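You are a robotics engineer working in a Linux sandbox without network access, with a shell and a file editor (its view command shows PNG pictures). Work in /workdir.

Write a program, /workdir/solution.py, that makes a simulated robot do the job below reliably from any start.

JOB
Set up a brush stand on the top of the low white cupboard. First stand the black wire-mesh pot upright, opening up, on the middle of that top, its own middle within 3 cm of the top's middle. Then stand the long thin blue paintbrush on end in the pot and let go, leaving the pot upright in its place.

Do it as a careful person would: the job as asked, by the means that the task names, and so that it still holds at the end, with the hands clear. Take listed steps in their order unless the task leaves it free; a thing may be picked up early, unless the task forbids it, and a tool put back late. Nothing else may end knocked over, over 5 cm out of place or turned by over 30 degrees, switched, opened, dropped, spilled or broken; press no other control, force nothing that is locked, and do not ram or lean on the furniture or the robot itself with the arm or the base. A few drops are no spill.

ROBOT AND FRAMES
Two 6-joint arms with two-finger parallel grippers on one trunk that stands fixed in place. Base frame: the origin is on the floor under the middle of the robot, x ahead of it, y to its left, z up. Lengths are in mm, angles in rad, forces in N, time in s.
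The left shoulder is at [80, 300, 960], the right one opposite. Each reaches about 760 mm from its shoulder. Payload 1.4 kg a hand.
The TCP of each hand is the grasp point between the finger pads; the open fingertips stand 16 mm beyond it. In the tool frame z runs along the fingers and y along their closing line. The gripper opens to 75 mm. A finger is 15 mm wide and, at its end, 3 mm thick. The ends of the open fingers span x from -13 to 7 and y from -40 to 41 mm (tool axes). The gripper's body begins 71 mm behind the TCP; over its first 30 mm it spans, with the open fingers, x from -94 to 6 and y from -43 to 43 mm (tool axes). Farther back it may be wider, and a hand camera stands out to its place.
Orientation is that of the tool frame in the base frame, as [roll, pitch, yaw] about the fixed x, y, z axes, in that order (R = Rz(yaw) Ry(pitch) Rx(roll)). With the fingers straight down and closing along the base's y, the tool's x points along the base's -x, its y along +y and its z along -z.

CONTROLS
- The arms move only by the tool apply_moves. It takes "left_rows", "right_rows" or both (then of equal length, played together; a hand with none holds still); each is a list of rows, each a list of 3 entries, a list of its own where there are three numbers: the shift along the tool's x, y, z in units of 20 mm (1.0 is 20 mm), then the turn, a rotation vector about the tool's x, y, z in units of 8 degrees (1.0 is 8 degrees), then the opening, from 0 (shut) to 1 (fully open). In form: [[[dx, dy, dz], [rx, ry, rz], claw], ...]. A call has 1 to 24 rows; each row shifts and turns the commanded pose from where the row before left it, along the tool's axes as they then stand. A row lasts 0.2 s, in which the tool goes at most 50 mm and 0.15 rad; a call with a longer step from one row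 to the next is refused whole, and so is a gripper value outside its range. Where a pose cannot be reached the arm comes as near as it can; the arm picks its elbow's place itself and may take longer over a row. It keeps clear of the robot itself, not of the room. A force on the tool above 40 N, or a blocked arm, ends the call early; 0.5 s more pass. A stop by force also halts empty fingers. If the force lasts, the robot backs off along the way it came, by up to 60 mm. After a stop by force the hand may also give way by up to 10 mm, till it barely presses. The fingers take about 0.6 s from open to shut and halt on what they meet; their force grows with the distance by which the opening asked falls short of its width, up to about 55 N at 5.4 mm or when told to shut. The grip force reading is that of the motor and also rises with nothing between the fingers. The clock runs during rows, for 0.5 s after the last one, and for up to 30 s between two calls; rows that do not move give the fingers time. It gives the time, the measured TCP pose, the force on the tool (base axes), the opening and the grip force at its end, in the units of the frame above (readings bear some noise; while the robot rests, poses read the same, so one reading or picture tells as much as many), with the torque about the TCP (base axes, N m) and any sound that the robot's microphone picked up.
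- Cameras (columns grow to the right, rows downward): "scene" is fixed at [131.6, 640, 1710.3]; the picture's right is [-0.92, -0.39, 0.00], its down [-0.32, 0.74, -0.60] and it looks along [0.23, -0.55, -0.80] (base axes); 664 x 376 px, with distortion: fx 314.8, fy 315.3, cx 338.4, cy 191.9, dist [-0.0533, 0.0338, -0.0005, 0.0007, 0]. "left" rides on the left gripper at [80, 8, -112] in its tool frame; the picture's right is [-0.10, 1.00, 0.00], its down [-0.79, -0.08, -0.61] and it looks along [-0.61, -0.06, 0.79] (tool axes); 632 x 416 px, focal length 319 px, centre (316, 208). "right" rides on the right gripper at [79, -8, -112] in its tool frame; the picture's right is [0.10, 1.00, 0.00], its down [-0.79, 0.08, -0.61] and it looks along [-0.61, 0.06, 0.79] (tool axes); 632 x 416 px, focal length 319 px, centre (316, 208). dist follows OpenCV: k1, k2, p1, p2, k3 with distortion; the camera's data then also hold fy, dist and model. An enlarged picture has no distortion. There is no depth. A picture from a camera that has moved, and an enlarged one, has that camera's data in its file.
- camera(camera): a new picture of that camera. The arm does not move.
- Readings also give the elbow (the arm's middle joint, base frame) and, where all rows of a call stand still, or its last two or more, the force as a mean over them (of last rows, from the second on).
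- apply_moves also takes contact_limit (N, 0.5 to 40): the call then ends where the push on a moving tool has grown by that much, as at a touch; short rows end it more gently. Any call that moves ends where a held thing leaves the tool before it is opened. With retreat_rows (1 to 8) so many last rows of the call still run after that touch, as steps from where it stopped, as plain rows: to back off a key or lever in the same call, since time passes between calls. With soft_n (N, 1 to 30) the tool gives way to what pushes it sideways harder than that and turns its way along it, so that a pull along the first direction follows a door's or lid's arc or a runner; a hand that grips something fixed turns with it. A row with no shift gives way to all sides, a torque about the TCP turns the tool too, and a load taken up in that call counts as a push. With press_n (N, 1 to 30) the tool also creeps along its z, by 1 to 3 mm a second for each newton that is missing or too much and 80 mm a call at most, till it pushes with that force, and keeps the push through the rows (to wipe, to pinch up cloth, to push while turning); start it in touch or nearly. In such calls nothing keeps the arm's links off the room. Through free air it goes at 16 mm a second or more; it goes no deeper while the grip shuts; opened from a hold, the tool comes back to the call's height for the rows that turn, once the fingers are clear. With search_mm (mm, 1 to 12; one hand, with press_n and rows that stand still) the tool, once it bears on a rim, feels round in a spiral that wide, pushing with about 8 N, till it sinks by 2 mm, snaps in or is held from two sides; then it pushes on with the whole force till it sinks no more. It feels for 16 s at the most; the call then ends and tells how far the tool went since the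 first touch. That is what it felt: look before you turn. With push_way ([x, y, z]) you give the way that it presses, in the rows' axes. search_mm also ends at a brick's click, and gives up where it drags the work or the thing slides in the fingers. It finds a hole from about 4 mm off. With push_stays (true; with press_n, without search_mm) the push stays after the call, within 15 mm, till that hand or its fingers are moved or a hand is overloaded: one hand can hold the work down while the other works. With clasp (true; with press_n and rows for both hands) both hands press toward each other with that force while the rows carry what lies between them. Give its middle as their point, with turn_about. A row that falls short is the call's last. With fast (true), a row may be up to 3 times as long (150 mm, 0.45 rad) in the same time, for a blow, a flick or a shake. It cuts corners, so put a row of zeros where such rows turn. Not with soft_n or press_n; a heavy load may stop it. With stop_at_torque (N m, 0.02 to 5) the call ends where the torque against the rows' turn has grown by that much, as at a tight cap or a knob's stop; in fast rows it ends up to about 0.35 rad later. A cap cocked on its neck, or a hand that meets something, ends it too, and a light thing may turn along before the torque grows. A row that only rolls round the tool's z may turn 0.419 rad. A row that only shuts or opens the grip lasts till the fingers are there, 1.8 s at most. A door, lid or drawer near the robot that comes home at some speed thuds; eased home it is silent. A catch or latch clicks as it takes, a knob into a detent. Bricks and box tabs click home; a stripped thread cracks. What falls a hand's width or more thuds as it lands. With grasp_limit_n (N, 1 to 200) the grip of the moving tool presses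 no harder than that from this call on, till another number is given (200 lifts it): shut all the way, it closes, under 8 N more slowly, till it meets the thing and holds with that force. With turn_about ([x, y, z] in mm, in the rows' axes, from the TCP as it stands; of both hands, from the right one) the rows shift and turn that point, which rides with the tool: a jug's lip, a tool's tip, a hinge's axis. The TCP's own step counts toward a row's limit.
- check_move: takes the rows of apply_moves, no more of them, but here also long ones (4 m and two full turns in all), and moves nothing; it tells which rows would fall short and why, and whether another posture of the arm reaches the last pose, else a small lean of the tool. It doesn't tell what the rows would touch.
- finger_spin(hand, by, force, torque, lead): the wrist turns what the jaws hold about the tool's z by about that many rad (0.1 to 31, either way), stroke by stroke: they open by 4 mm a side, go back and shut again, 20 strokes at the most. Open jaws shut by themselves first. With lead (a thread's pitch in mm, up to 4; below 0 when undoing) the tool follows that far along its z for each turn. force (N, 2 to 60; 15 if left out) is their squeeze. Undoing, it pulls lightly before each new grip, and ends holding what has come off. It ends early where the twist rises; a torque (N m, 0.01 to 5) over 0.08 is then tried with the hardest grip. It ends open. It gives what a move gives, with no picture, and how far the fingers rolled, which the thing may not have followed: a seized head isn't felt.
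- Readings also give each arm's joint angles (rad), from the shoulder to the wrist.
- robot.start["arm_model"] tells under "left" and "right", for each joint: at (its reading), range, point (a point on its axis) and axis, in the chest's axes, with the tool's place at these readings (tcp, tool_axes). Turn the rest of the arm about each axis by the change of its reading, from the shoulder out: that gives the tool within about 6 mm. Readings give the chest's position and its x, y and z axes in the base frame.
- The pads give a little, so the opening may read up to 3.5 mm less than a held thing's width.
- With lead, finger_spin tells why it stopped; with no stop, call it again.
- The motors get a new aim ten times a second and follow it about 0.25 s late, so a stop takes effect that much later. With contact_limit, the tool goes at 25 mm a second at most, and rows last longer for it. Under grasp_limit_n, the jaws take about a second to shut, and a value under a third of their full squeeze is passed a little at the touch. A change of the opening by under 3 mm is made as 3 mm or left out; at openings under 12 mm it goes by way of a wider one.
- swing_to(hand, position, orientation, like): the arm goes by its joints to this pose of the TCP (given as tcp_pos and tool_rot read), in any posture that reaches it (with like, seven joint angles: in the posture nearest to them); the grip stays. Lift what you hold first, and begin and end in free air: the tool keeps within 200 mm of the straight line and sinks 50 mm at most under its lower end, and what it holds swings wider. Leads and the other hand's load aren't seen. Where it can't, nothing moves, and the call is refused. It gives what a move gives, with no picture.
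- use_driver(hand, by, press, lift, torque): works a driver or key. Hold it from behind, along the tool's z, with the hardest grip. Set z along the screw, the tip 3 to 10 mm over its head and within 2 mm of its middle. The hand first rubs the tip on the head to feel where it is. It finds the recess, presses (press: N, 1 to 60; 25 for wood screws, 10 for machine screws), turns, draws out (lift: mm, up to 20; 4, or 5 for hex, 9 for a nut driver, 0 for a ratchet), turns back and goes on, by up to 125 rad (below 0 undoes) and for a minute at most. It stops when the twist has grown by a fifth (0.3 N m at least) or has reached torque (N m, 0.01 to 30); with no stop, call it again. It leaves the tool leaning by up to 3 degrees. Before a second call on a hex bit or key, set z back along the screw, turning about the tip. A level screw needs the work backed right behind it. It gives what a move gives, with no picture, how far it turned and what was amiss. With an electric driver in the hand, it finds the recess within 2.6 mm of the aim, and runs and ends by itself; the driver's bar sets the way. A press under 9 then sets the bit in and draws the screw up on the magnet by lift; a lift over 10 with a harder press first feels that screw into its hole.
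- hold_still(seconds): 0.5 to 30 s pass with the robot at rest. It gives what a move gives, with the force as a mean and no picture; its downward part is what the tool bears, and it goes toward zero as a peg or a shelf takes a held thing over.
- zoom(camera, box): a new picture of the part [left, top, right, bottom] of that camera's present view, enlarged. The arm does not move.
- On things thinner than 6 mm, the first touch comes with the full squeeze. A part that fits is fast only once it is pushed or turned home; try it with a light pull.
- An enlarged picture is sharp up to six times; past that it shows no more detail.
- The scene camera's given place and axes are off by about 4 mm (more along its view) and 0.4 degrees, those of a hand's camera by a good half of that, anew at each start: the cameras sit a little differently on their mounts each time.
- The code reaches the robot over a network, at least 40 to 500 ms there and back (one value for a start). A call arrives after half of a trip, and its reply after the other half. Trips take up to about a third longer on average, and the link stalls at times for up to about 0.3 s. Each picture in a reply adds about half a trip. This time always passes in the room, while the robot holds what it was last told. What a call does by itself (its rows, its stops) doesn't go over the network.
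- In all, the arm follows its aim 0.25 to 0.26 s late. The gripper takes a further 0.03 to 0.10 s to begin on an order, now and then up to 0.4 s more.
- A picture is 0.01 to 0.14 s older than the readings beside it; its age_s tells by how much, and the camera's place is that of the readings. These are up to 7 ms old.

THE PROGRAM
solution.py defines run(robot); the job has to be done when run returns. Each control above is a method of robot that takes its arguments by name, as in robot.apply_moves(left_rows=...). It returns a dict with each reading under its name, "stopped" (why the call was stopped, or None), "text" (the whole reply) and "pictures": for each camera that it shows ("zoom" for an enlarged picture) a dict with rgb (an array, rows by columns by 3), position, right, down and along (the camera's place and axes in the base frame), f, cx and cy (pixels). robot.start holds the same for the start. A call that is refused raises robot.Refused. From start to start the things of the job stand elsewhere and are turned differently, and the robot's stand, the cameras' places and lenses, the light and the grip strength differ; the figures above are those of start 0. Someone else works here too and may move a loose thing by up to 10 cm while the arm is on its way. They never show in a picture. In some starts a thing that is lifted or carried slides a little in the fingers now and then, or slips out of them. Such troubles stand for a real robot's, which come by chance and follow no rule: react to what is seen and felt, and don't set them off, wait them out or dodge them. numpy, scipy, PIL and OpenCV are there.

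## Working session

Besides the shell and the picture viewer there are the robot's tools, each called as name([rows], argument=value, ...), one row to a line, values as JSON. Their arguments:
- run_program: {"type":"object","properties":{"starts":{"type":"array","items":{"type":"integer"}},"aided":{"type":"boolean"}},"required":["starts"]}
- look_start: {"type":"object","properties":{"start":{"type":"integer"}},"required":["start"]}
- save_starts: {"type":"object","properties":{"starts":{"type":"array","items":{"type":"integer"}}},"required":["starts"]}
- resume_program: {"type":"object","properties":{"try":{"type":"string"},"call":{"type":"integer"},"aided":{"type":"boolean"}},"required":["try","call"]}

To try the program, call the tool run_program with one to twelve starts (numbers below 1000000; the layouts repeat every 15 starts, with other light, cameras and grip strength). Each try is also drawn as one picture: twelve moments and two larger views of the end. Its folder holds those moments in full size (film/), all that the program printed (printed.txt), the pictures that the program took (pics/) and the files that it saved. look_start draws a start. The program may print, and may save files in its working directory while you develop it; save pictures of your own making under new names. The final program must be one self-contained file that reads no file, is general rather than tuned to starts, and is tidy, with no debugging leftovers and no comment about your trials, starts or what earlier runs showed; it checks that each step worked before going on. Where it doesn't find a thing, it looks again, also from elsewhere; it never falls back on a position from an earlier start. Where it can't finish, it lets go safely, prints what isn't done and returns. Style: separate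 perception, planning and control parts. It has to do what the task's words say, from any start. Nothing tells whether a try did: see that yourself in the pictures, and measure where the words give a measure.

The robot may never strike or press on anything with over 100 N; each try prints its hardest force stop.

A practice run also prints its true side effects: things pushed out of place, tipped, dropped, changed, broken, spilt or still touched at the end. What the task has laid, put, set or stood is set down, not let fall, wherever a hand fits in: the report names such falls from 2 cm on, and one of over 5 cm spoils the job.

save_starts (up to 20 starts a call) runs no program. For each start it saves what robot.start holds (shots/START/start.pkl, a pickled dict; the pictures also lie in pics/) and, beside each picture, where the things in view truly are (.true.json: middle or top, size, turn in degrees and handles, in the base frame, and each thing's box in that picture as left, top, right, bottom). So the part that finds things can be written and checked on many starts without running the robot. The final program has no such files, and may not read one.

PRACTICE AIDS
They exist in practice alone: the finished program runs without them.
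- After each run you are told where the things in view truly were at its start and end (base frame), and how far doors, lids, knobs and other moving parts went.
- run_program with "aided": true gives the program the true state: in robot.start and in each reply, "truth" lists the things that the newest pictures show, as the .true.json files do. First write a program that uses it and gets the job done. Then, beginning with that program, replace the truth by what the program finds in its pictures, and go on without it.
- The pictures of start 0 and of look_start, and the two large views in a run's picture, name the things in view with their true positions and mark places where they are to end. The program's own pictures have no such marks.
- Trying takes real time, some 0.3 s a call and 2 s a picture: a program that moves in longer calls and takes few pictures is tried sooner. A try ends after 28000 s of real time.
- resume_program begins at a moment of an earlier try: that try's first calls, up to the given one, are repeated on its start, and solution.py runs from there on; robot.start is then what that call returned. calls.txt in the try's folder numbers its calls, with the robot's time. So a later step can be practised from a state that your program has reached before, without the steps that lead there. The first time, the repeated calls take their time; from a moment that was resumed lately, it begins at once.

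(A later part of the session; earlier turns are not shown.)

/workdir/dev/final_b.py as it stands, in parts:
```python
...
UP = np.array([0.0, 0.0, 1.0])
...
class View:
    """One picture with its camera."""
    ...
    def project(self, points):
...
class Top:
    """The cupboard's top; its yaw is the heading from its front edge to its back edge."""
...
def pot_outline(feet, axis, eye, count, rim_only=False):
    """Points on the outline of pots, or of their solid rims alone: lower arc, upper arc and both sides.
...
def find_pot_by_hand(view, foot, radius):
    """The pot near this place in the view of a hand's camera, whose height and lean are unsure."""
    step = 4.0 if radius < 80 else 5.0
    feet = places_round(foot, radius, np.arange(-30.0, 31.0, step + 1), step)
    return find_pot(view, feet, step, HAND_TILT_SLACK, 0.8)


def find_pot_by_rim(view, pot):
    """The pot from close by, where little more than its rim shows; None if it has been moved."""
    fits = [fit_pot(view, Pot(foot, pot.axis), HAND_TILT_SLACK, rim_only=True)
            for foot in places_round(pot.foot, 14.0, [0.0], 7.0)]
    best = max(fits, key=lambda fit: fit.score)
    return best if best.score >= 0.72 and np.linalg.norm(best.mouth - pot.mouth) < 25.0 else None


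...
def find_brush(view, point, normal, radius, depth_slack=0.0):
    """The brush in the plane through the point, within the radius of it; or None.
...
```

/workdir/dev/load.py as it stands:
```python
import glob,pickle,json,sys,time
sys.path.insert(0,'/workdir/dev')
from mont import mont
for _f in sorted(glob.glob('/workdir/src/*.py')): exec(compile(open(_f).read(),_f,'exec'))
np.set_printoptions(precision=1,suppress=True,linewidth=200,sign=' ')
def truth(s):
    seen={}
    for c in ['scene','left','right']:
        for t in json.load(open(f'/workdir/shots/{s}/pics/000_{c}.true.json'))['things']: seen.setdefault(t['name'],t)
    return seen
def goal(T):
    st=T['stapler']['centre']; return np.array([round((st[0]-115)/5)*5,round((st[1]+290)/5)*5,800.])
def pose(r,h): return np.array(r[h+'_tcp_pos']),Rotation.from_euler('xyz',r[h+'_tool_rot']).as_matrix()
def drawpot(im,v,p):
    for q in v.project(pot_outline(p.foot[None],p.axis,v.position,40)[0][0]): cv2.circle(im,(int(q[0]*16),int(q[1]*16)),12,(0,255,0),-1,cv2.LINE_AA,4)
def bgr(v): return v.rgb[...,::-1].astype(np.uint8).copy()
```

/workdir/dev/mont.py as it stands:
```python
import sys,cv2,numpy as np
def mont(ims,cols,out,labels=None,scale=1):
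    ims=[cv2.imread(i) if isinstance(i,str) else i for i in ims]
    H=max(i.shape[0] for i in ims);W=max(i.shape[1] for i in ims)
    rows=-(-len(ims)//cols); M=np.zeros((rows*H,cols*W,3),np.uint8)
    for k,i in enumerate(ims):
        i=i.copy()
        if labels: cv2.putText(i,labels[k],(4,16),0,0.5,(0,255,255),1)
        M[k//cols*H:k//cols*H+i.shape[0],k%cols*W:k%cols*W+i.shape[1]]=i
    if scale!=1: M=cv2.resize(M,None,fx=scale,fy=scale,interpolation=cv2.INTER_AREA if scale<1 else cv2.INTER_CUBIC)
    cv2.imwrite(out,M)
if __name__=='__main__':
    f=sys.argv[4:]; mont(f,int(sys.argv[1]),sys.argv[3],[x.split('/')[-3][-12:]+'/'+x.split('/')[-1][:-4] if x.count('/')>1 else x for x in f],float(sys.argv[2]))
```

run_program(starts=[300,301,302,303,304,305,306,307,308,309,310,311])

```text
start 300: the program ran to its end; ended at 181 s after 95 calls; force stops 0; side effects: none; picture: runs/018_start300/film.png
truly, at the start (base frame, mm): pen pot middle [548.0, -107.0, 849.0], turned -81.0 degrees; craft cupboard top top [515.0, 100.0, 800.0], turned -90.0 degrees; fine brush middle [488.0, -37.0, 805.0], turned 1.0 degrees; desk lamp middle [540.0, 329.0, 1028.0], turned -140.0 degrees; desk lamp switch middle [551.0, 244.0, 822.0], slid to -0.0 (shut 0.0, open 2.0); stapler arm middle [630.0, -191.0, 841.0], turned to -0.0 degrees (shut 0.0, open 9.0); stapler middle [630.0, -190.0, 816.0], turned -90.0 degrees; desk lamp plug middle [708.0, -120.0, 950.0], turned -90.0 degrees; desk lamp cord middle [680.0, -10.0, 821.0]
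truly, at the end (base frame, mm): pen pot middle [520.0, 99.0, 849.0], turned -63.0 degrees; craft cupboard top top [515.0, 100.0, 800.0], turned -90.0 degrees; fine brush middle [541.0, 119.0, 897.0], turned 48.0 degrees; stapler arm middle [630.0, -191.0, 841.0], turned to -0.0 degrees (shut 0.0, open 9.0); stapler middle [630.0, -190.0, 816.0], turned -90.0 degrees; desk lamp plug middle [708.0, -120.0, 950.0], turned -90.0 degrees
truly, parts that move: desk lamp switch slides from 0 (shut) to 2 (open) mm: -0 at the start, -0 to -0 on the way, -0 at the end; stapler arm turns from 0 (shut) to 9 (open) degrees: -0 at the start, -0 to -0 on the way, -0 at the end; right craft cupboard door turns from 0 (shut) to 108 (open) degrees: 0 at the start, 0 to 0 on the way, 0 at the end
The pot is 208 mm from the middle of the top.
The pot is 4 mm from the middle of the top.
The pot is 4 mm from the middle of the top.
Done: the pot stands on the middle of the top with the brush in it.

start 301: the program ran to its end; ended at 193 s after 93 calls; force stops 0; side effects: none; picture: runs/018_start301/film.png
truly, at the start (base frame, mm): pen pot middle [570.0, 14.0, 849.0], turned 106.0 degrees; craft cupboard top top [565.0, 100.0, 800.0], turned -90.0 degrees; fine brush middle [429.0, -48.0, 805.0], turned -58.0 degrees; desk lamp switch middle [601.0, 244.0, 822.0], slid to -0.0 (shut 0.0, open 2.0); desk lamp middle [590.0, 329.0, 1028.0], turned -140.0 degrees; stapler arm middle [680.0, -191.0, 841.0], turned to -0.0 degrees (shut 0.0, open 9.0); stapler middle [680.0, -190.0, 816.0], turned -90.0 degrees; desk lamp plug middle [758.0, -120.0, 950.0], turned -90.0 degrees; left craft cupboard door middle [354.0, 299.0, 441.0], turned to 0.0 degrees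 (shut 0.0, open 108.0); desk lamp cord middle [730.0, -10.0, 821.0]
truly, at the end (base frame, mm): pen pot middle [564.0, 101.0, 849.0], turned 111.0 degrees; craft cupboard top top [565.0, 100.0, 800.0], turned -90.0 degrees; fine brush middle [587.0, 119.0, 897.0], turned 35.0 degrees; stapler arm middle [680.0, -191.0, 841.0], turned to -0.0 degrees (shut 0.0, open 9.0); stapler middle [680.0, -190.0, 816.0], turned -90.0 degrees
truly, parts that move: desk lamp switch slides from 0 (shut) to 2 (open) mm: -0 at the start, -0 to -0 on the way, -0 at the end; stapler arm turns from 0 (shut) to 9 (open) degrees: -0 at the start, -0 to -0 on the way, -0 at the end; left craft cupboard door turns from 0 (shut) to 108 (open) degrees: 0 at the start, 0 to 0 on the way, 0 at the end; right craft cupboard door turns from 0 (shut) to 108 (open) degrees: 0 at the start, 0 to 0 on the way, 0 at the end
The pot is 86 mm from the middle of the top.
Setback: the fingers missed the pot's rim.
The pot is 129 mm from the middle of the top.
The pot is 3 mm from the middle of the top.
The pot is 3 mm from the middle of the top.
Done: the pot stands on the middle of the top with the brush in it.

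start 302: the program ran to its end; ended at 219 s after 159 calls; force stops 0; side effects: none; picture: runs/018_start302/film.png
truly, at the start (base frame, mm): pen pot middle [504.0, -170.0, 849.0], turned 142.0 degrees; craft cupboard top top [565.0, 100.0, 800.0], turned -90.0 degrees; fine brush middle [486.0, -30.0, 805.0], turned 179.0 degrees; desk lamp switch middle [601.0, 244.0, 822.0], slid to -0.0 (shut 0.0, open 2.0); desk lamp middle [590.0, 329.0, 1028.0], turned -140.0 degrees; stapler arm middle [680.0, -191.0, 841.0], turned to -0.0 degrees (shut 0.0, open 9.0); stapler middle [680.0, -190.0, 816.0], turned -90.0 degrees; desk lamp plug middle [758.0, -120.0, 950.0], turned -90.0 degrees; left craft cupboard door middle [354.0, 299.0, 441.0], turned to 0.0 degrees (shut 0.0, open 108.0); desk lamp cord middle [730.0, -10.0, 821.0]
truly, at the end (base frame, mm): pen pot middle [534.0, -75.0, 849.0], turned -115.0 degrees; craft cupboard top top [565.0, 100.0, 800.0], turned -90.0 degrees; fine brush middle [474.0, -4.0, 805.0], turned -145.0 degrees; stapler arm middle [680.0, -191.0, 841.0], turned to -0.0 degrees (shut 0.0, open 9.0); stapler middle [680.0, -190.0, 816.0], turned -90.0 degrees
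truly, parts that move: desk lamp switch slides from 0 (shut) to 2 (open) mm: -0 at the start, -0 to -0 on the way, -0 at the end; stapler arm turns from 0 (shut) to 9 (open) degrees: -0 at the start, -0 to -0 on the way, -0 at the end; left craft cupboard door turns from 0 (shut) to 108 (open) degrees: 0 at the start, 0 to 0 on the way, 0 at the end; right craft cupboard door turns from 0 (shut) to 108 (open) degrees: 0 at the start, 0 to 0 on the way, 0 at the end
The pot is 276 mm from the middle of the top.
Setback: the right arm was stopped: stopped in row 8 (right hand): the held thing left the tool; the commanded pose is now the measured one.
The pot is 177 mm from the middle of the top.
Setback: there is no free place for the brush.
The pot is 177 mm from the middle of the top.
Setback: the brush is no longer where it was.
The pot is 177 mm from the middle of the top.
Setback: the brush is no longer where it was.
The pot is 177 mm from the middle of the top.
Setback: the brush is no longer where it was.
The pot is 177 mm from the middle of the top.
Setback: the brush is no longer where it was.
The pot is 177 mm from the middle of the top.
Setback: the brush is no longer where it was.
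The pot is 177 mm from the middle of the top.
Setback: the brush is no longer where it was.
The pot is 177 mm from the middle of the top.
Setback: the brush is no longer where it was.
The pot is 177 mm from the middle of the top.
Setback: the brush is no longer where it was.
The pot is 177 mm from the middle of the top.
Setback: the brush is no longer where it was.
The pot is 177 mm from the middle of the top.
Setback: the brush is no longer where it was.
The pot is 177 mm from the middle of the top.
Setback: the brush is no longer where it was.
The pot is 177 mm from the middle of the top.
Setback: the brush is no longer where it was.
The pot is 177 mm from the middle of the top.
Setback: the brush is no longer where it was.
The pot is 177 mm from the middle of the top.
Setback: the brush is no longer where it was.
Not done: the pot does not stand on the middle of the top.
Not done: the brush does not stand in the pot.

start 303: the program ran to its end; ended at 180 s after 92 calls; force stops 0; side effects: none; picture: runs/018_start303/film.png
truly, at the start (base frame, mm): pen pot middle [460.0, -141.0, 849.0], turned 171.0 degrees; craft cupboard top top [515.0, 100.0, 800.0], turned -90.0 degrees; fine brush middle [388.0, -13.0, 805.0], turned 154.0 degrees; desk lamp middle [540.0, 329.0, 1028.0], turned -140.0 degrees; desk lamp switch middle [551.0, 244.0, 822.0], slid to -0.0 (shut 0.0, open 2.0); stapler arm middle [630.0, -191.0, 841.0], turned to -0.0 degrees (shut 0.0, open 9.0); stapler middle [630.0, -190.0, 816.0], turned -90.0 degrees; desk lamp plug middle [708.0, -120.0, 950.0], turned -90.0 degrees; desk lamp cord middle [680.0, -10.0, 821.0]
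truly, at the end (base frame, mm): pen pot middle [522.0, 96.0, 849.0], turned -168.0 degrees; craft cupboard top top [515.0, 100.0, 800.0], turned -90.0 degrees; fine brush middle [545.0, 115.0, 897.0], turned 42.0 degrees; stapler arm middle [630.0, -191.0, 841.0], turned to -0.0 degrees (shut 0.0, open 9.0); stapler middle [630.0, -190.0, 816.0], turned -90.0 degrees; desk lamp plug middle [708.0, -120.0, 950.0], turned -90.0 degrees
truly, parts that move: desk lamp switch slides from 0 (shut) to 2 (open) mm: -0 at the start, -0 to -0 on the way, -0 at the end; stapler arm turns from 0 (shut) to 9 (open) degrees: -0 at the start, -0 to -0 on the way, -0 at the end; right craft cupboard door turns from 0 (shut) to 108 (open) degrees: 0 at the start, 0 to 0 on the way, 0 at the end
The pot is 246 mm from the middle of the top.
Setback: the pot is no longer where it was.
The pot is 317 mm from the middle of the top.
The pot is 9 mm from the middle of the top.
The pot is 9 mm from the middle of the top.
Done: the pot stands on the middle of the top with the brush in it.

start 304: the program ran to its end; ended at 156 s after 93 calls; force stops 0; side effects: none; picture: runs/018_start304/film.png
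truly, at the start (base frame, mm): pen pot middle [548.0, -108.0, 849.0], turned 4.0 degrees; craft cupboard top top [515.0, 100.0, 800.0], turned -90.0 degrees; fine brush middle [418.0, -211.0, 805.0], turned 177.0 degrees; desk lamp middle [540.0, 329.0, 1028.0], turned -140.0 degrees; desk lamp switch middle [551.0, 244.0, 822.0], slid to -0.0 (shut 0.0, open 2.0); stapler arm middle [630.0, -191.0, 841.0], turned to -0.0 degrees (shut 0.0, open 9.0); stapler middle [630.0, -190.0, 816.0], turned -90.0 degrees; desk lamp plug middle [708.0, -120.0, 950.0], turned -90.0 degrees; desk lamp cord middle [680.0, -10.0, 821.0]
truly, at the end (base frame, mm): pen pot middle [526.0, 107.0, 849.0], turned 12.0 degrees; craft cupboard top top [515.0, 100.0, 800.0], turned -90.0 degrees; fine brush middle [548.0, 127.0, 896.0], turned 43.0 degrees; stapler arm middle [630.0, -191.0, 841.0], turned to -0.0 degrees (shut 0.0, open 9.0); stapler middle [630.0, -190.0, 816.0], turned -90.0 degrees; desk lamp plug middle [708.0, -120.0, 950.0], turned -90.0 degrees
truly, parts that move: desk lamp switch slides from 0 (shut) to 2 (open) mm: -0 at the start, -0 to -0 on the way, -0 at the end; stapler arm turns from 0 (shut) to 9 (open) degrees: -0 at the start, -0 to -0 on the way, -0 at the end; right craft cupboard door turns from 0 (shut) to 108 (open) degrees: 0 at the start, 0 to 0 on the way, 0 at the end
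The pot is 210 mm from the middle of the top.
The pot is 13 mm from the middle of the top.
The pot is 13 mm from the middle of the top.
Done: the pot stands on the middle of the top with the brush in it.

start 305: the program ran to its end; ended at 143 s after 71 calls; force stops 0; side effects: none; picture: runs/018_start305/film.png
truly, at the start (base frame, mm): pen pot middle [521.0, -201.0, 849.0], turned -15.0 degrees; craft cupboard top top [515.0, 100.0, 800.0], turned -90.0 degrees; fine brush middle [399.0, -186.0, 805.0], turned 72.0 degrees; desk lamp switch middle [551.0, 244.0, 822.0], slid to -0.0 (shut 0.0, open 2.0); desk lamp middle [540.0, 329.0, 1028.0], turned -140.0 degrees; stapler arm middle [630.0, -191.0, 841.0], turned to -0.0 degrees (shut 0.0, open 9.0); stapler middle [630.0, -190.0, 816.0], turned -90.0 degrees; desk lamp plug middle [708.0, -120.0, 950.0], turned -90.0 degrees; desk lamp cord middle [680.0, -10.0, 821.0]
truly, at the end (base frame, mm): pen pot middle [512.0, 106.0, 849.0], turned 11.0 degrees; craft cupboard top top [515.0, 100.0, 800.0], turned -90.0 degrees; fine brush middle [532.0, 127.0, 897.0], turned 44.0 degrees; stapler arm middle [630.0, -191.0, 841.0], turned to -0.0 degrees (shut 0.0, open 9.0); stapler middle [630.0, -190.0, 816.0], turned -90.0 degrees; desk lamp plug middle [708.0, -120.0, 950.0], turned -90.0 degrees
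truly, parts that move: desk lamp switch slides from 0 (shut) to 2 (open) mm: -0 at the start, -0 to -0 on the way, -0 at the end; stapler arm turns from 0 (shut) to 9 (open) degrees: -0 at the start, -0 to -0 on the way, -0 at the end; right craft cupboard door turns from 0 (shut) to 108 (open) degrees: 0 at the start, 0 to 0 on the way, 0 at the end
The pot is 298 mm from the middle of the top.
The pot is 8 mm from the middle of the top.
The pot is 8 mm from the middle of the top.
Done: the pot stands on the middle of the top with the brush in it.

start 306: the program ran to its end; ended at 136 s after 79 calls; force stops 0; side effects: none; picture: runs/018_start306/film.png
truly, at the start (base frame, mm): pen pot middle [459.0, -239.0, 849.0], turned 40.0 degrees; craft cupboard top top [465.0, 100.0, 800.0], turned -90.0 degrees; fine brush middle [289.0, -124.0, 805.0], turned -77.0 degrees; desk lamp middle [490.0, 329.0, 1028.0], turned -140.0 degrees; desk lamp switch middle [501.0, 244.0, 822.0], slid to -0.0 (shut 0.0, open 2.0); stapler arm middle [580.0, -191.0, 841.0], turned to -0.0 degrees (shut 0.0, open 9.0); stapler middle [580.0, -190.0, 816.0], turned -90.0 degrees; desk lamp plug middle [658.0, -120.0, 950.0], turned -90.0 degrees; desk lamp cord middle [630.0, -10.0, 821.0]
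truly, at the end (base frame, mm): pen pot middle [478.0, 100.0, 849.0], turned 61.0 degrees; craft cupboard top top [465.0, 100.0, 800.0], turned -90.0 degrees; fine brush middle [498.0, 122.0, 897.0], turned 51.0 degrees; stapler arm middle [580.0, -191.0, 841.0], turned to -0.0 degrees (shut 0.0, open 9.0); stapler middle [580.0, -190.0, 816.0], turned -90.0 degrees; desk lamp plug middle [658.0, -120.0, 950.0], turned -90.0 degrees
truly, parts that move: desk lamp switch slides from 0 (shut) to 2 (open) mm: -0 at the start, -0 to -0 on the way, -0 at the end; stapler arm turns from 0 (shut) to 9 (open) degrees: -0 at the start, -0 to -0 on the way, -0 at the end; right craft cupboard door turns from 0 (shut) to 108 (open) degrees: 0 at the start, 0 to 0 on the way, 0 at the end
The pot is 340 mm from the middle of the top.
Setback: the pot is no longer where it was.
The pot is 264 mm from the middle of the top.
The pot is 14 mm from the middle of the top.
The pot is 14 mm from the middle of the top.
Done: the pot stands on the middle of the top with the brush in it.

start 307: the program ran to its end; ended at 152 s after 94 calls; force stops 0; side effects: none; picture: runs/018_start307/film.png
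truly, at the start (base frame, mm): pen pot middle [546.0, -169.0, 849.0], turned 103.0 degrees; craft cupboard top top [515.0, 100.0, 800.0], turned -90.0 degrees; fine brush middle [416.0, -100.0, 805.0], turned -119.0 degrees; desk lamp middle [540.0, 329.0, 1028.0], turned -140.0 degrees; desk lamp switch middle [551.0, 244.0, 822.0], slid to -0.0 (shut 0.0, open 2.0); stapler arm middle [630.0, -191.0, 841.0], turned to -0.0 degrees (shut 0.0, open 9.0); stapler middle [630.0, -190.0, 816.0], turned -90.0 degrees; desk lamp plug middle [708.0, -120.0, 950.0], turned -90.0 degrees; desk lamp cord middle [680.0, -10.0, 821.0]
truly, at the end (base frame, mm): pen pot middle [519.0, 104.0, 849.0], turned 114.0 degrees; craft cupboard top top [515.0, 100.0, 800.0], turned -90.0 degrees; fine brush middle [547.0, 115.0, 896.0], turned 25.0 degrees; stapler arm middle [630.0, -191.0, 841.0], turned to -0.0 degrees (shut 0.0, open 9.0); stapler middle [630.0, -190.0, 816.0], turned -90.0 degrees; desk lamp plug middle [708.0, -120.0, 950.0], turned -90.0 degrees
truly, parts that move: desk lamp switch slides from 0 (shut) to 2 (open) mm: -0 at the start, -0 to -0 on the way, -0 at the end; stapler arm turns from 0 (shut) to 9 (open) degrees: -0 at the start, -0 to -0 on the way, -0 at the end; right craft cupboard door turns from 0 (shut) to 108 (open) degrees: 0 at the start, 0 to 0 on the way, 0 at the end
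The pot is 273 mm from the middle of the top.
The pot is 6 mm from the middle of the top.
The pot is 6 mm from the middle of the top.
Done: the pot stands on the middle of the top with the brush in it.

start 308: the program ran to its end; ended at 140 s after 68 calls; force stops 0; side effects: none; picture: runs/018_start308/film.png
truly, at the start (base frame, mm): pen pot middle [583.0, -121.0, 849.0], turned -129.0 degrees; craft cupboard top top [565.0, 150.0, 800.0], turned -90.0 degrees; fine brush middle [476.0, -158.0, 805.0], turned 90.0 degrees; desk lamp switch middle [601.0, 294.0, 822.0], slid to -0.0 (shut 0.0, open 2.0); desk lamp middle [590.0, 379.0, 1028.0], turned -140.0 degrees; stapler middle [680.0, -140.0, 816.0], turned -90.0 degrees; stapler arm middle [680.0, -141.0, 841.0], turned to -0.0 degrees (shut 0.0, open 9.0); desk lamp plug middle [758.0, -70.0, 950.0], turned -90.0 degrees; desk lamp cord middle [730.0, 40.0, 821.0]
truly, at the end (base frame, mm): pen pot middle [560.0, 150.0, 849.0], turned -103.0 degrees; craft cupboard top top [565.0, 150.0, 800.0], turned -90.0 degrees; fine brush middle [581.0, 171.0, 897.0], turned 39.0 degrees; stapler arm middle [680.0, -141.0, 841.0], turned to -0.0 degrees (shut 0.0, open 9.0); stapler middle [680.0, -140.0, 816.0], turned -90.0 degrees
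truly, parts that move: desk lamp switch slides from 0 (shut) to 2 (open) mm: -0 at the start, -0 to -0 on the way, -0 at the end; stapler arm turns from 0 (shut) to 9 (open) degrees: -0 at the start, -0 to -0 on the way, -0 at the end; right craft cupboard door turns from 0 (shut) to 108 (open) degrees: 0 at the start, 0 to 0 on the way, 0 at the end
The pot is 272 mm from the middle of the top.
The pot is 5 mm from the middle of the top.
The pot is 5 mm from the middle of the top.
Done: the pot stands on the middle of the top with the brush in it.

start 309: the program ran to its end; ended at 173 s after 83 calls; force stops 0; side effects: none; picture: runs/018_start309/film.png
truly, at the start (base frame, mm): pen pot middle [564.0, -14.0, 849.0], turned 115.0 degrees; craft cupboard top top [565.0, 100.0, 800.0], turned -90.0 degrees; fine brush middle [406.0, -85.0, 805.0], turned 108.0 degrees; desk lamp switch middle [601.0, 244.0, 822.0], slid to -0.0 (shut 0.0, open 2.0); desk lamp middle [590.0, 329.0, 1028.0], turned -140.0 degrees; stapler arm middle [680.0, -191.0, 841.0], turned to -0.0 degrees (shut 0.0, open 9.0); stapler middle [680.0, -190.0, 816.0], turned -90.0 degrees; desk lamp plug middle [758.0, -120.0, 950.0], turned -90.0 degrees; left craft cupboard door middle [354.0, 299.0, 441.0], turned to 0.0 degrees (shut 0.0, open 108.0); desk lamp cord middle [730.0, -10.0, 821.0]
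truly, at the end (base frame, mm): pen pot middle [575.0, 108.0, 849.0], turned 122.0 degrees; craft cupboard top top [565.0, 100.0, 800.0], turned -90.0 degrees; fine brush middle [599.0, 125.0, 897.0], turned 36.0 degrees; stapler arm middle [680.0, -191.0, 841.0], turned to -0.0 degrees (shut 0.0, open 9.0); stapler middle [680.0, -190.0, 816.0], turned -90.0 degrees
truly, parts that move: desk lamp switch slides from 0 (shut) to 2 (open) mm: -0 at the start, -0 to -0 on the way, -0 at the end; stapler arm turns from 0 (shut) to 9 (open) degrees: -0 at the start, -0 to -0 on the way, -0 at the end; left craft cupboard door turns from 0 (shut) to 108 (open) degrees: 0 at the start, 0 to 0 on the way, 0 at the end; right craft cupboard door turns from 0 (shut) to 108 (open) degrees: 0 at the start, 0 to 0 on the way, 0 at the end
The pot is 115 mm from the middle of the top.
Setback: the pot is no longer where it was.
The pot is 215 mm from the middle of the top.
The pot is 14 mm from the middle of the top.
The pot is 14 mm from the middle of the top.
Done: the pot stands on the middle of the top with the brush in it.

start 310: the program ran to its end; ended at 158 s after 93 calls; force stops 0; side effects: none; picture: runs/018_start310/film.png
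truly, at the start (base frame, mm): pen pot middle [443.0, -181.0, 849.0], turned -98.0 degrees; craft cupboard top top [515.0, 50.0, 800.0], turned -90.0 degrees; fine brush middle [354.0, -239.0, 805.0], turned -89.0 degrees; stapler arm middle [630.0, -241.0, 841.0], turned to -0.0 degrees (shut 0.0, open 9.0); stapler middle [630.0, -240.0, 816.0], turned -90.0 degrees; desk lamp middle [540.0, 279.0, 1028.0], turned -140.0 degrees; desk lamp switch middle [551.0, 194.0, 822.0], slid to -0.0 (shut 0.0, open 2.0); desk lamp plug middle [708.0, -170.0, 950.0], turned -90.0 degrees; desk lamp cord middle [680.0, -60.0, 821.0]; left craft cupboard door middle [304.0, 249.0, 441.0], turned to 0.0 degrees (shut 0.0, open 108.0)
truly, at the end (base frame, mm): pen pot middle [518.0, 46.0, 849.0], turned -81.0 degrees; craft cupboard top top [515.0, 50.0, 800.0], turned -90.0 degrees; fine brush middle [542.0, 63.0, 897.0], turned 31.0 degrees; stapler arm middle [630.0, -241.0, 841.0], turned to -0.0 degrees (shut 0.0, open 9.0); stapler middle [630.0, -240.0, 816.0], turned -90.0 degrees; desk lamp plug middle [708.0, -170.0, 950.0], turned -90.0 degrees
truly, parts that move: stapler arm turns from 0 (shut) to 9 (open) degrees: -0 at the start, -0 to -0 on the way, -0 at the end; desk lamp switch slides from 0 (shut) to 2 (open) mm: -0 at the start, -0 to -0 on the way, -0 at the end; left craft cupboard door turns from 0 (shut) to 108 (open) degrees: 0 at the start, 0 to 0 on the way, 0 at the end; right craft cupboard door turns from 0 (shut) to 108 (open) degrees: 0 at the start, 0 to 0 on the way, 0 at the end
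The pot is 238 mm from the middle of the top.
The pot is 6 mm from the middle of the top.
The pot is 6 mm from the middle of the top.
Done: the pot stands on the middle of the top with the brush in it.

start 311: the program ran to its end; ended at 171 s after 96 calls; force stops 0; side effects: none; picture: runs/018_start311/film.png
truly, at the start (base frame, mm): pen pot middle [520.0, 16.0, 849.0], turned 150.0 degrees; craft cupboard top top [465.0, 150.0, 800.0], turned -90.0 degrees; fine brush middle [353.0, -63.0, 805.0], turned -105.0 degrees; desk lamp switch middle [501.0, 294.0, 822.0], slid to -0.0 (shut 0.0, open 2.0); desk lamp middle [490.0, 379.0, 1028.0], turned -140.0 degrees; stapler middle [580.0, -140.0, 816.0], turned -90.0 degrees; stapler arm middle [580.0, -141.0, 841.0], turned to -0.0 degrees (shut 0.0, open 9.0); desk lamp plug middle [658.0, -70.0, 950.0], turned -90.0 degrees; desk lamp cord middle [630.0, 40.0, 821.0]
truly, at the end (base frame, mm): pen pot middle [468.0, 151.0, 849.0], turned 166.0 degrees; craft cupboard top top [465.0, 150.0, 800.0], turned -90.0 degrees; fine brush middle [482.0, 176.0, 897.0], turned 59.0 degrees; stapler arm middle [580.0, -141.0, 841.0], turned to -0.0 degrees (shut 0.0, open 9.0); stapler middle [580.0, -140.0, 816.0], turned -90.0 degrees; desk lamp plug middle [658.0, -70.0, 950.0], turned -90.0 degrees; desk lamp middle [490.0, 379.0, 1028.0], turned -140.0 degrees
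truly, parts that move: desk lamp switch slides from 0 (shut) to 2 (open) mm: -0 at the start, -0 to -0 on the way, -0 at the end; stapler arm turns from 0 (shut) to 9 (open) degrees: -0 at the start, -0 to -0 on the way, -0 at the end; right craft cupboard door turns from 0 (shut) to 108 (open) degrees: 0 at the start, 0 to 0 on the way, 0 at the end
The pot is 145 mm from the middle of the top.
The pot is 5 mm from the middle of the top.
The pot is 5 mm from the middle of the top.
Done: the pot stands on the middle of the top with the brush in it.
```

View /workdir/runs/018_start302/film.png

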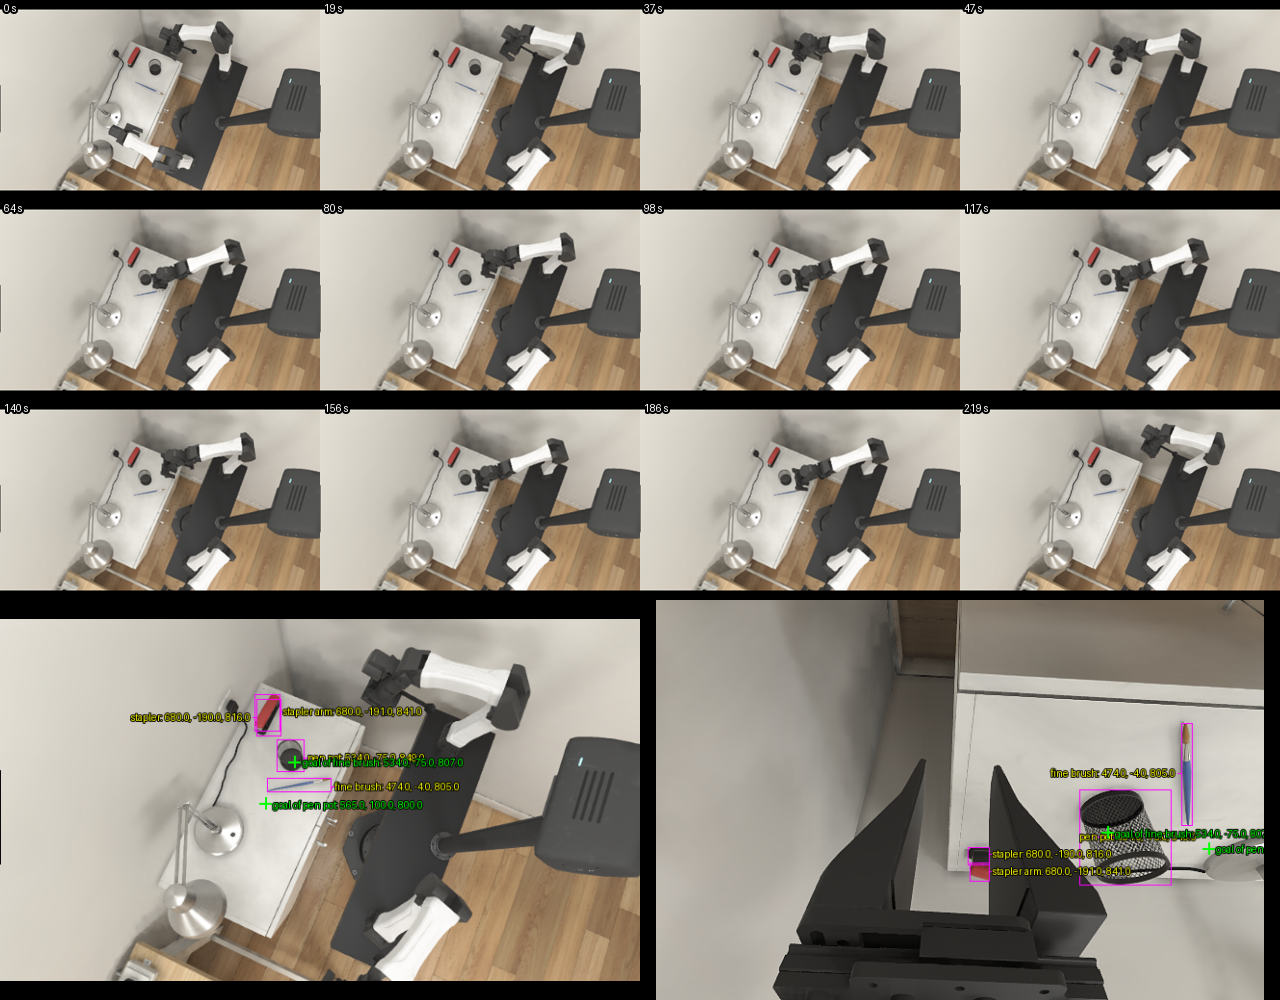

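```bash
cd /workdir; ls runs/018_start302/pics | grep png | head -24 | tr '\n' ' '; echo; head -62 runs/018_start302/calls.txt | tr '\n' ';'; echo; ls runs/018_start301/pics | grep png | head -16 | tr '\n' ' '
```

```text
000_left.png 000_right.png 000_scene.png 007_scene.png 011_scene.png 012_scene.png 014_right.png 015_zoom.png 016_zoom.png 020_right.png 034_right.png 037_right.png 038_zoom.png 039_zoom.png 043_right.png 045_right.png 056_right.png 057_zoom.png 059_zoom.png 062_right.png 066_right.png 067_zoom.png 068_zoom.png 074_right.png 
1 1.4 s apply_moves;2 4.5 s apply_moves;3 6.5 s apply_moves;4 8.5 s apply_moves;5 10.7 s apply_moves;6 10.8 s camera;7 13.5 s apply_moves;8 18.5 s apply_moves;9 18.6 s camera;10 29.7 s camera;11 32.7 s apply_moves;12 32.8 s camera;13 34.1 s zoom;14 34.6 s zoom;15 36.5 s apply_moves;16 37.5 s apply_moves;17 37.6 s camera;18 41.1 s apply_moves;19 41.9 s apply_moves;20 42.7 s apply_moves;21 45.8 s apply_moves;22 47.0 s apply_moves;23 47.9 s apply_moves;24 50.7 s apply_moves;25 51.7 s apply_moves;26 53.3 s apply_moves;27 56.1 s apply_moves;28 56.2 s camera;29 58.7 s apply_moves;30 58.8 s camera;31 60.4 s zoom;32 60.8 s zoom;33 63.7 s apply_moves;34 65.3 s apply_moves;35 65.4 s camera;36 66.6 s apply_moves;37 66.7 s camera;38 68.4 s apply_moves;39 69.2 s apply_moves;40 70.1 s apply_moves;41 70.9 s apply_moves;42 71.7 s apply_moves;43 74.5 s apply_moves;44 76.7 s apply_moves;45 78.6 s apply_moves;46 78.7 s camera;47 79.7 s zoom;48 80.4 s zoom;49 82.6 s apply_moves;50 84.2 s apply_moves;51 84.3 s camera;52 86.0 s apply_moves;53 87.8 s apply_moves;54 88.0 s camera;55 89.3 s zoom;56 90.0 s zoom;57 92.4 s apply_moves;58 94.0 s apply_moves;59 94.9 s apply_moves;60 95.7 s apply_moves;61 95.8 s camera;62 97.5 s apply_moves;
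000_left.png 000_right.png 000_scene.png 008_scene.png 012_scene.png 013_scene.png 015_right.png 017_zoom.png 018_zoom.png 022_right.png 025_right.png 039_right.png 042_scene.png 044_right.png 045_zoom.png 047_zoom.png 
```

```bash
cd /workdir; P=runs/018_start302/pics; Q=runs/018_start301/pics; python dev/mont.py 3 0.75 pics/m.png $P/020_right.png $P/037_right.png $P/045_right.png $P/062_right.png $P/074_right.png $P/059_zoom.png $Q/022_right.png $Q/025_right.png $Q/039_right.png; head -40 runs/018_start301/calls.txt | tail -28 | tr '\n' ';'
```

```text
13 37.4 s zoom;14 38.4 s zoom;15 41.1 s apply_moves;16 42.4 s apply_moves;17 42.8 s camera;18 46.5 s apply_moves;19 46.9 s camera;20 52.2 s apply_moves;21 53.4 s apply_moves;22 54.5 s apply_moves;23 55.7 s apply_moves;24 58.8 s apply_moves;25 60.4 s apply_moves;26 62.4 s apply_moves;27 63.7 s apply_moves;28 65.2 s apply_moves;29 67.8 s apply_moves;30 68.2 s camera;31 73.5 s apply_moves;32 73.9 s camera;33 78.4 s apply_moves;34 78.9 s camera;35 80.4 s zoom;36 81.3 s zoom;37 84.0 s apply_moves;38 85.3 s apply_moves;39 85.9 s camera;40 90.2 s apply_moves;
```

View /workdir/pics/m.png

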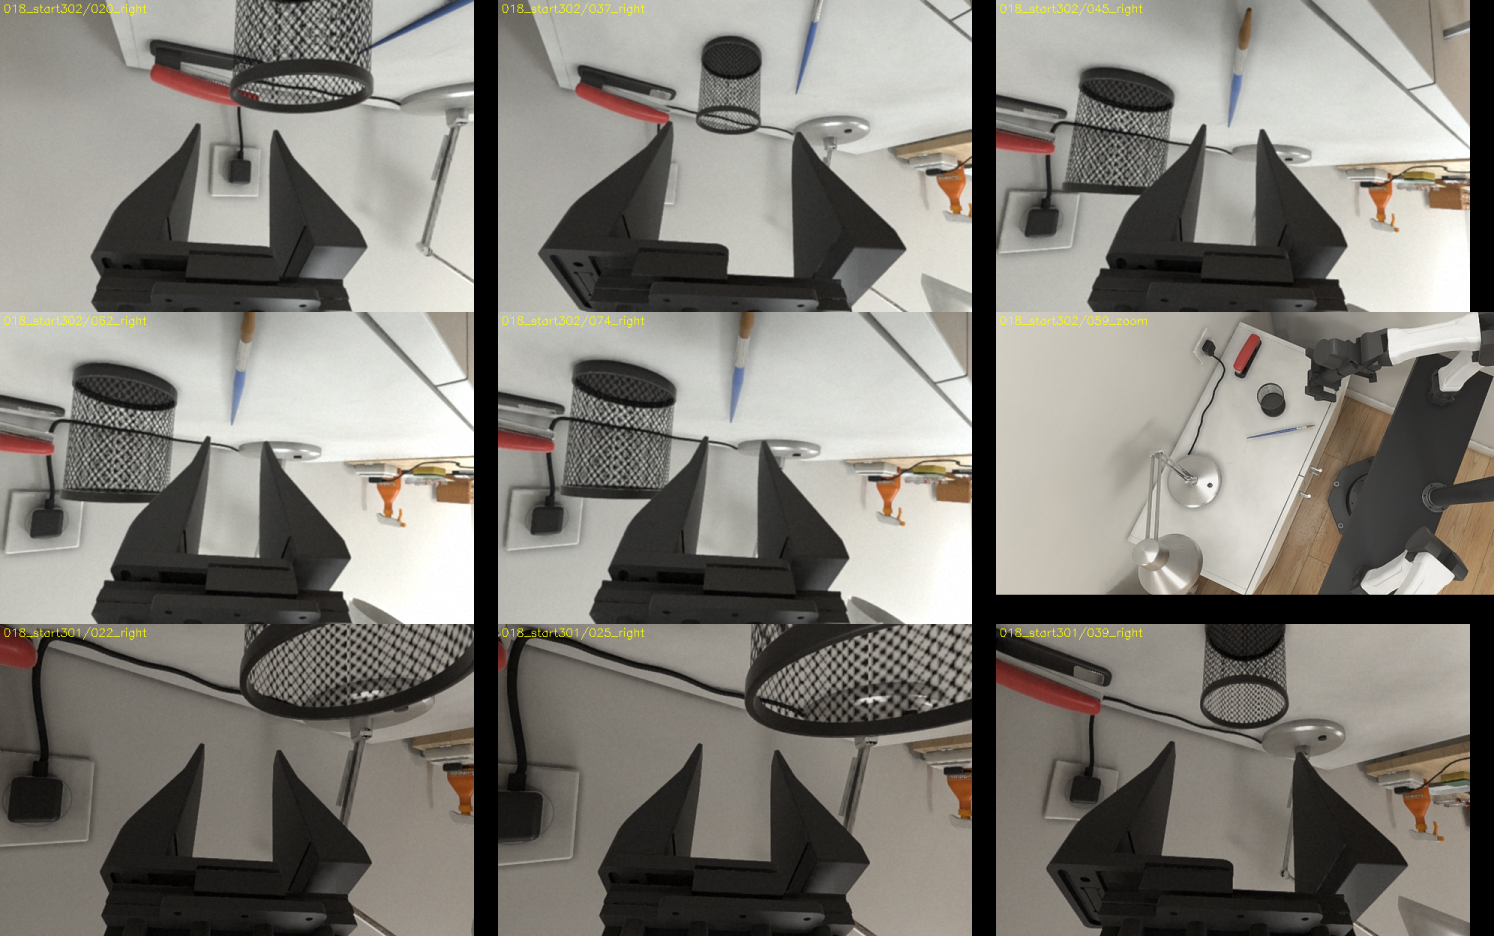

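```bash
cd /workdir; cat > dev/t_302.py <<'E'
exec(open('/workdir/dev/load.py').read())
def loadv(f):
    d=json.load(open(f+'.json')); d['rgb']=cv2.imread(f+'.png')[...,::-1]; return View(d)
P='/workdir/runs/018_start302/pics/'; Q='/workdir/runs/018_start301/pics/'
top=Top(np.array([565.,100,800]),0.)
b=find_brush(loadv(P+'059_zoom'),top.middle+UP*4.5,UP,480.)
for n in ('043','045','062','074'):
    v=loadv(P+n+'_right'); print(n,v.position,v.axes[2].round(2))
    for slack in (0.,6.,12.): find_brush(v,b.middle,UP,260.,slack)
print('301')
v=loadv(Q+'015_right'); pot=find_pot_by_hand(v,np.array([570.,14,800]),130.)
ims=[]
for n in ('022','025'):
    v=loadv(Q+n+'_right'); print(v.position); pot=find_pot_by_rim(v,pot); im=bgr(v)
    for q in v.project(pot_outline(pot.foot[None],pot.axis,v.position,40,True)[0][0]): cv2.circle(im,(int(q[0]),int(q[1])),2,(0,255,0),-1)
    ims.append(im)
v=loadv(Q+'044_right'); find_pot_by_hand(v,np.array([540.,0,800]),130.)
cv2.imwrite('/workdir/pics/m.png',np.hstack(ims))
E
python dev/t_302.py
```

```text
   brush [488.7  -6.6 804.5] [-0.8 -0.6 -0. ] 0.968 [ 141   17] depth 0.0
043 [ 323.  -126.3  894.8] [ 0.8  0.6 -0.2]
   brush [472.8 -12.6 804.5] [-0.8 -0.6 -0. ] 0.831 [ 86  19] depth 0.0
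   brush [486.3  -1.9 790.7] [-0.8 -0.6 -0. ] 0.877 [ 86  19] depth -13.8
   brush [ 503.7   11.8  771.8] [-0.8 -0.6 -0. ] 0.924 [ 86  19] depth -32.7
045 [ 312.5 -136.7  892.6] [ 0.8  0.6 -0.2]
   brush [470.9 -14.5 804.5] [-0.8 -0.6 -0. ] 0.822 [ 85  28] depth 0.0
   brush [485.8  -2.4 790.6] [-0.8 -0.6 -0. ] 0.863 [ 85  28] depth -13.9
   brush [ 505.2   13.4  771.5] [-0.8 -0.6 -0. ] 0.895 [ 85  28] depth -33.0
062 [ 322.4 -129.2  880.9] [ 0.8  0.6 -0.1]
   brush [471.9 -16.5 804.5] [-0.8 -0.6 -0. ] 0.794 [ 74  19] depth 0.0
   brush [489.8  -2.6 790.3] [-0.8 -0.6 -0. ] 0.854 [ 74  19] depth -14.2
   brush [ 512.2   15.2  769.5] [-0.8 -0.6 -0. ] 0.91 [ 74  19] depth -35.0
074 [ 322.7 -130.3  882.4] [ 0.8  0.6 -0.1]
   brush [473.8 -18.  804.5] [-0.8 -0.6 -0. ] 0.799 [ 78  17] depth 0.0
   brush [491.   -4.7 790.3] [-0.8 -0.6 -0. ] 0.861 [ 78  17] depth -14.2
   brush [ 513.5   12.7  769.8] [-0.8 -0.6 -0. ] 0.918 [ 78  17] depth -34.7
301
   pot [ 567.9    5.2  788.6] [ 1.4  3.6] [1.0, 1.0, 0.74]
[476.8 -92.4 941.8]
   rim [ 560.2   26.1  773.9] [10.8 -1.8] [0.71, 0.71, 0.76, 0.47, 0.74, 0.47, 0.76, 0.46, 0.35, 0.56, 0.24, 0.36, 0.18]
[494.9 -85.4 926.8]
   rim [ 585.1   50.6  767.9] [ 8.  -6.6] [0.47, 0.72, 0.68, 0.67, 0.64, 0.72, 0.71, 0.72, 0.74, 0.42, 0.74, 0.72, 0.53]Traceback (most recent call last):
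  File "/workdir/dev/t_302.py", line 15, in <module>
    for q in v.project(pot_outline(pot.foot[None],pot.axis,v.position,40,True)[0][0]): cv2.circle(im,(int(q[0]),int(q[1])),2,(0,255,0),-1)
                                   ^^^^^^^^
AttributeError: 'NoneType' object has no attribute 'foot'
```

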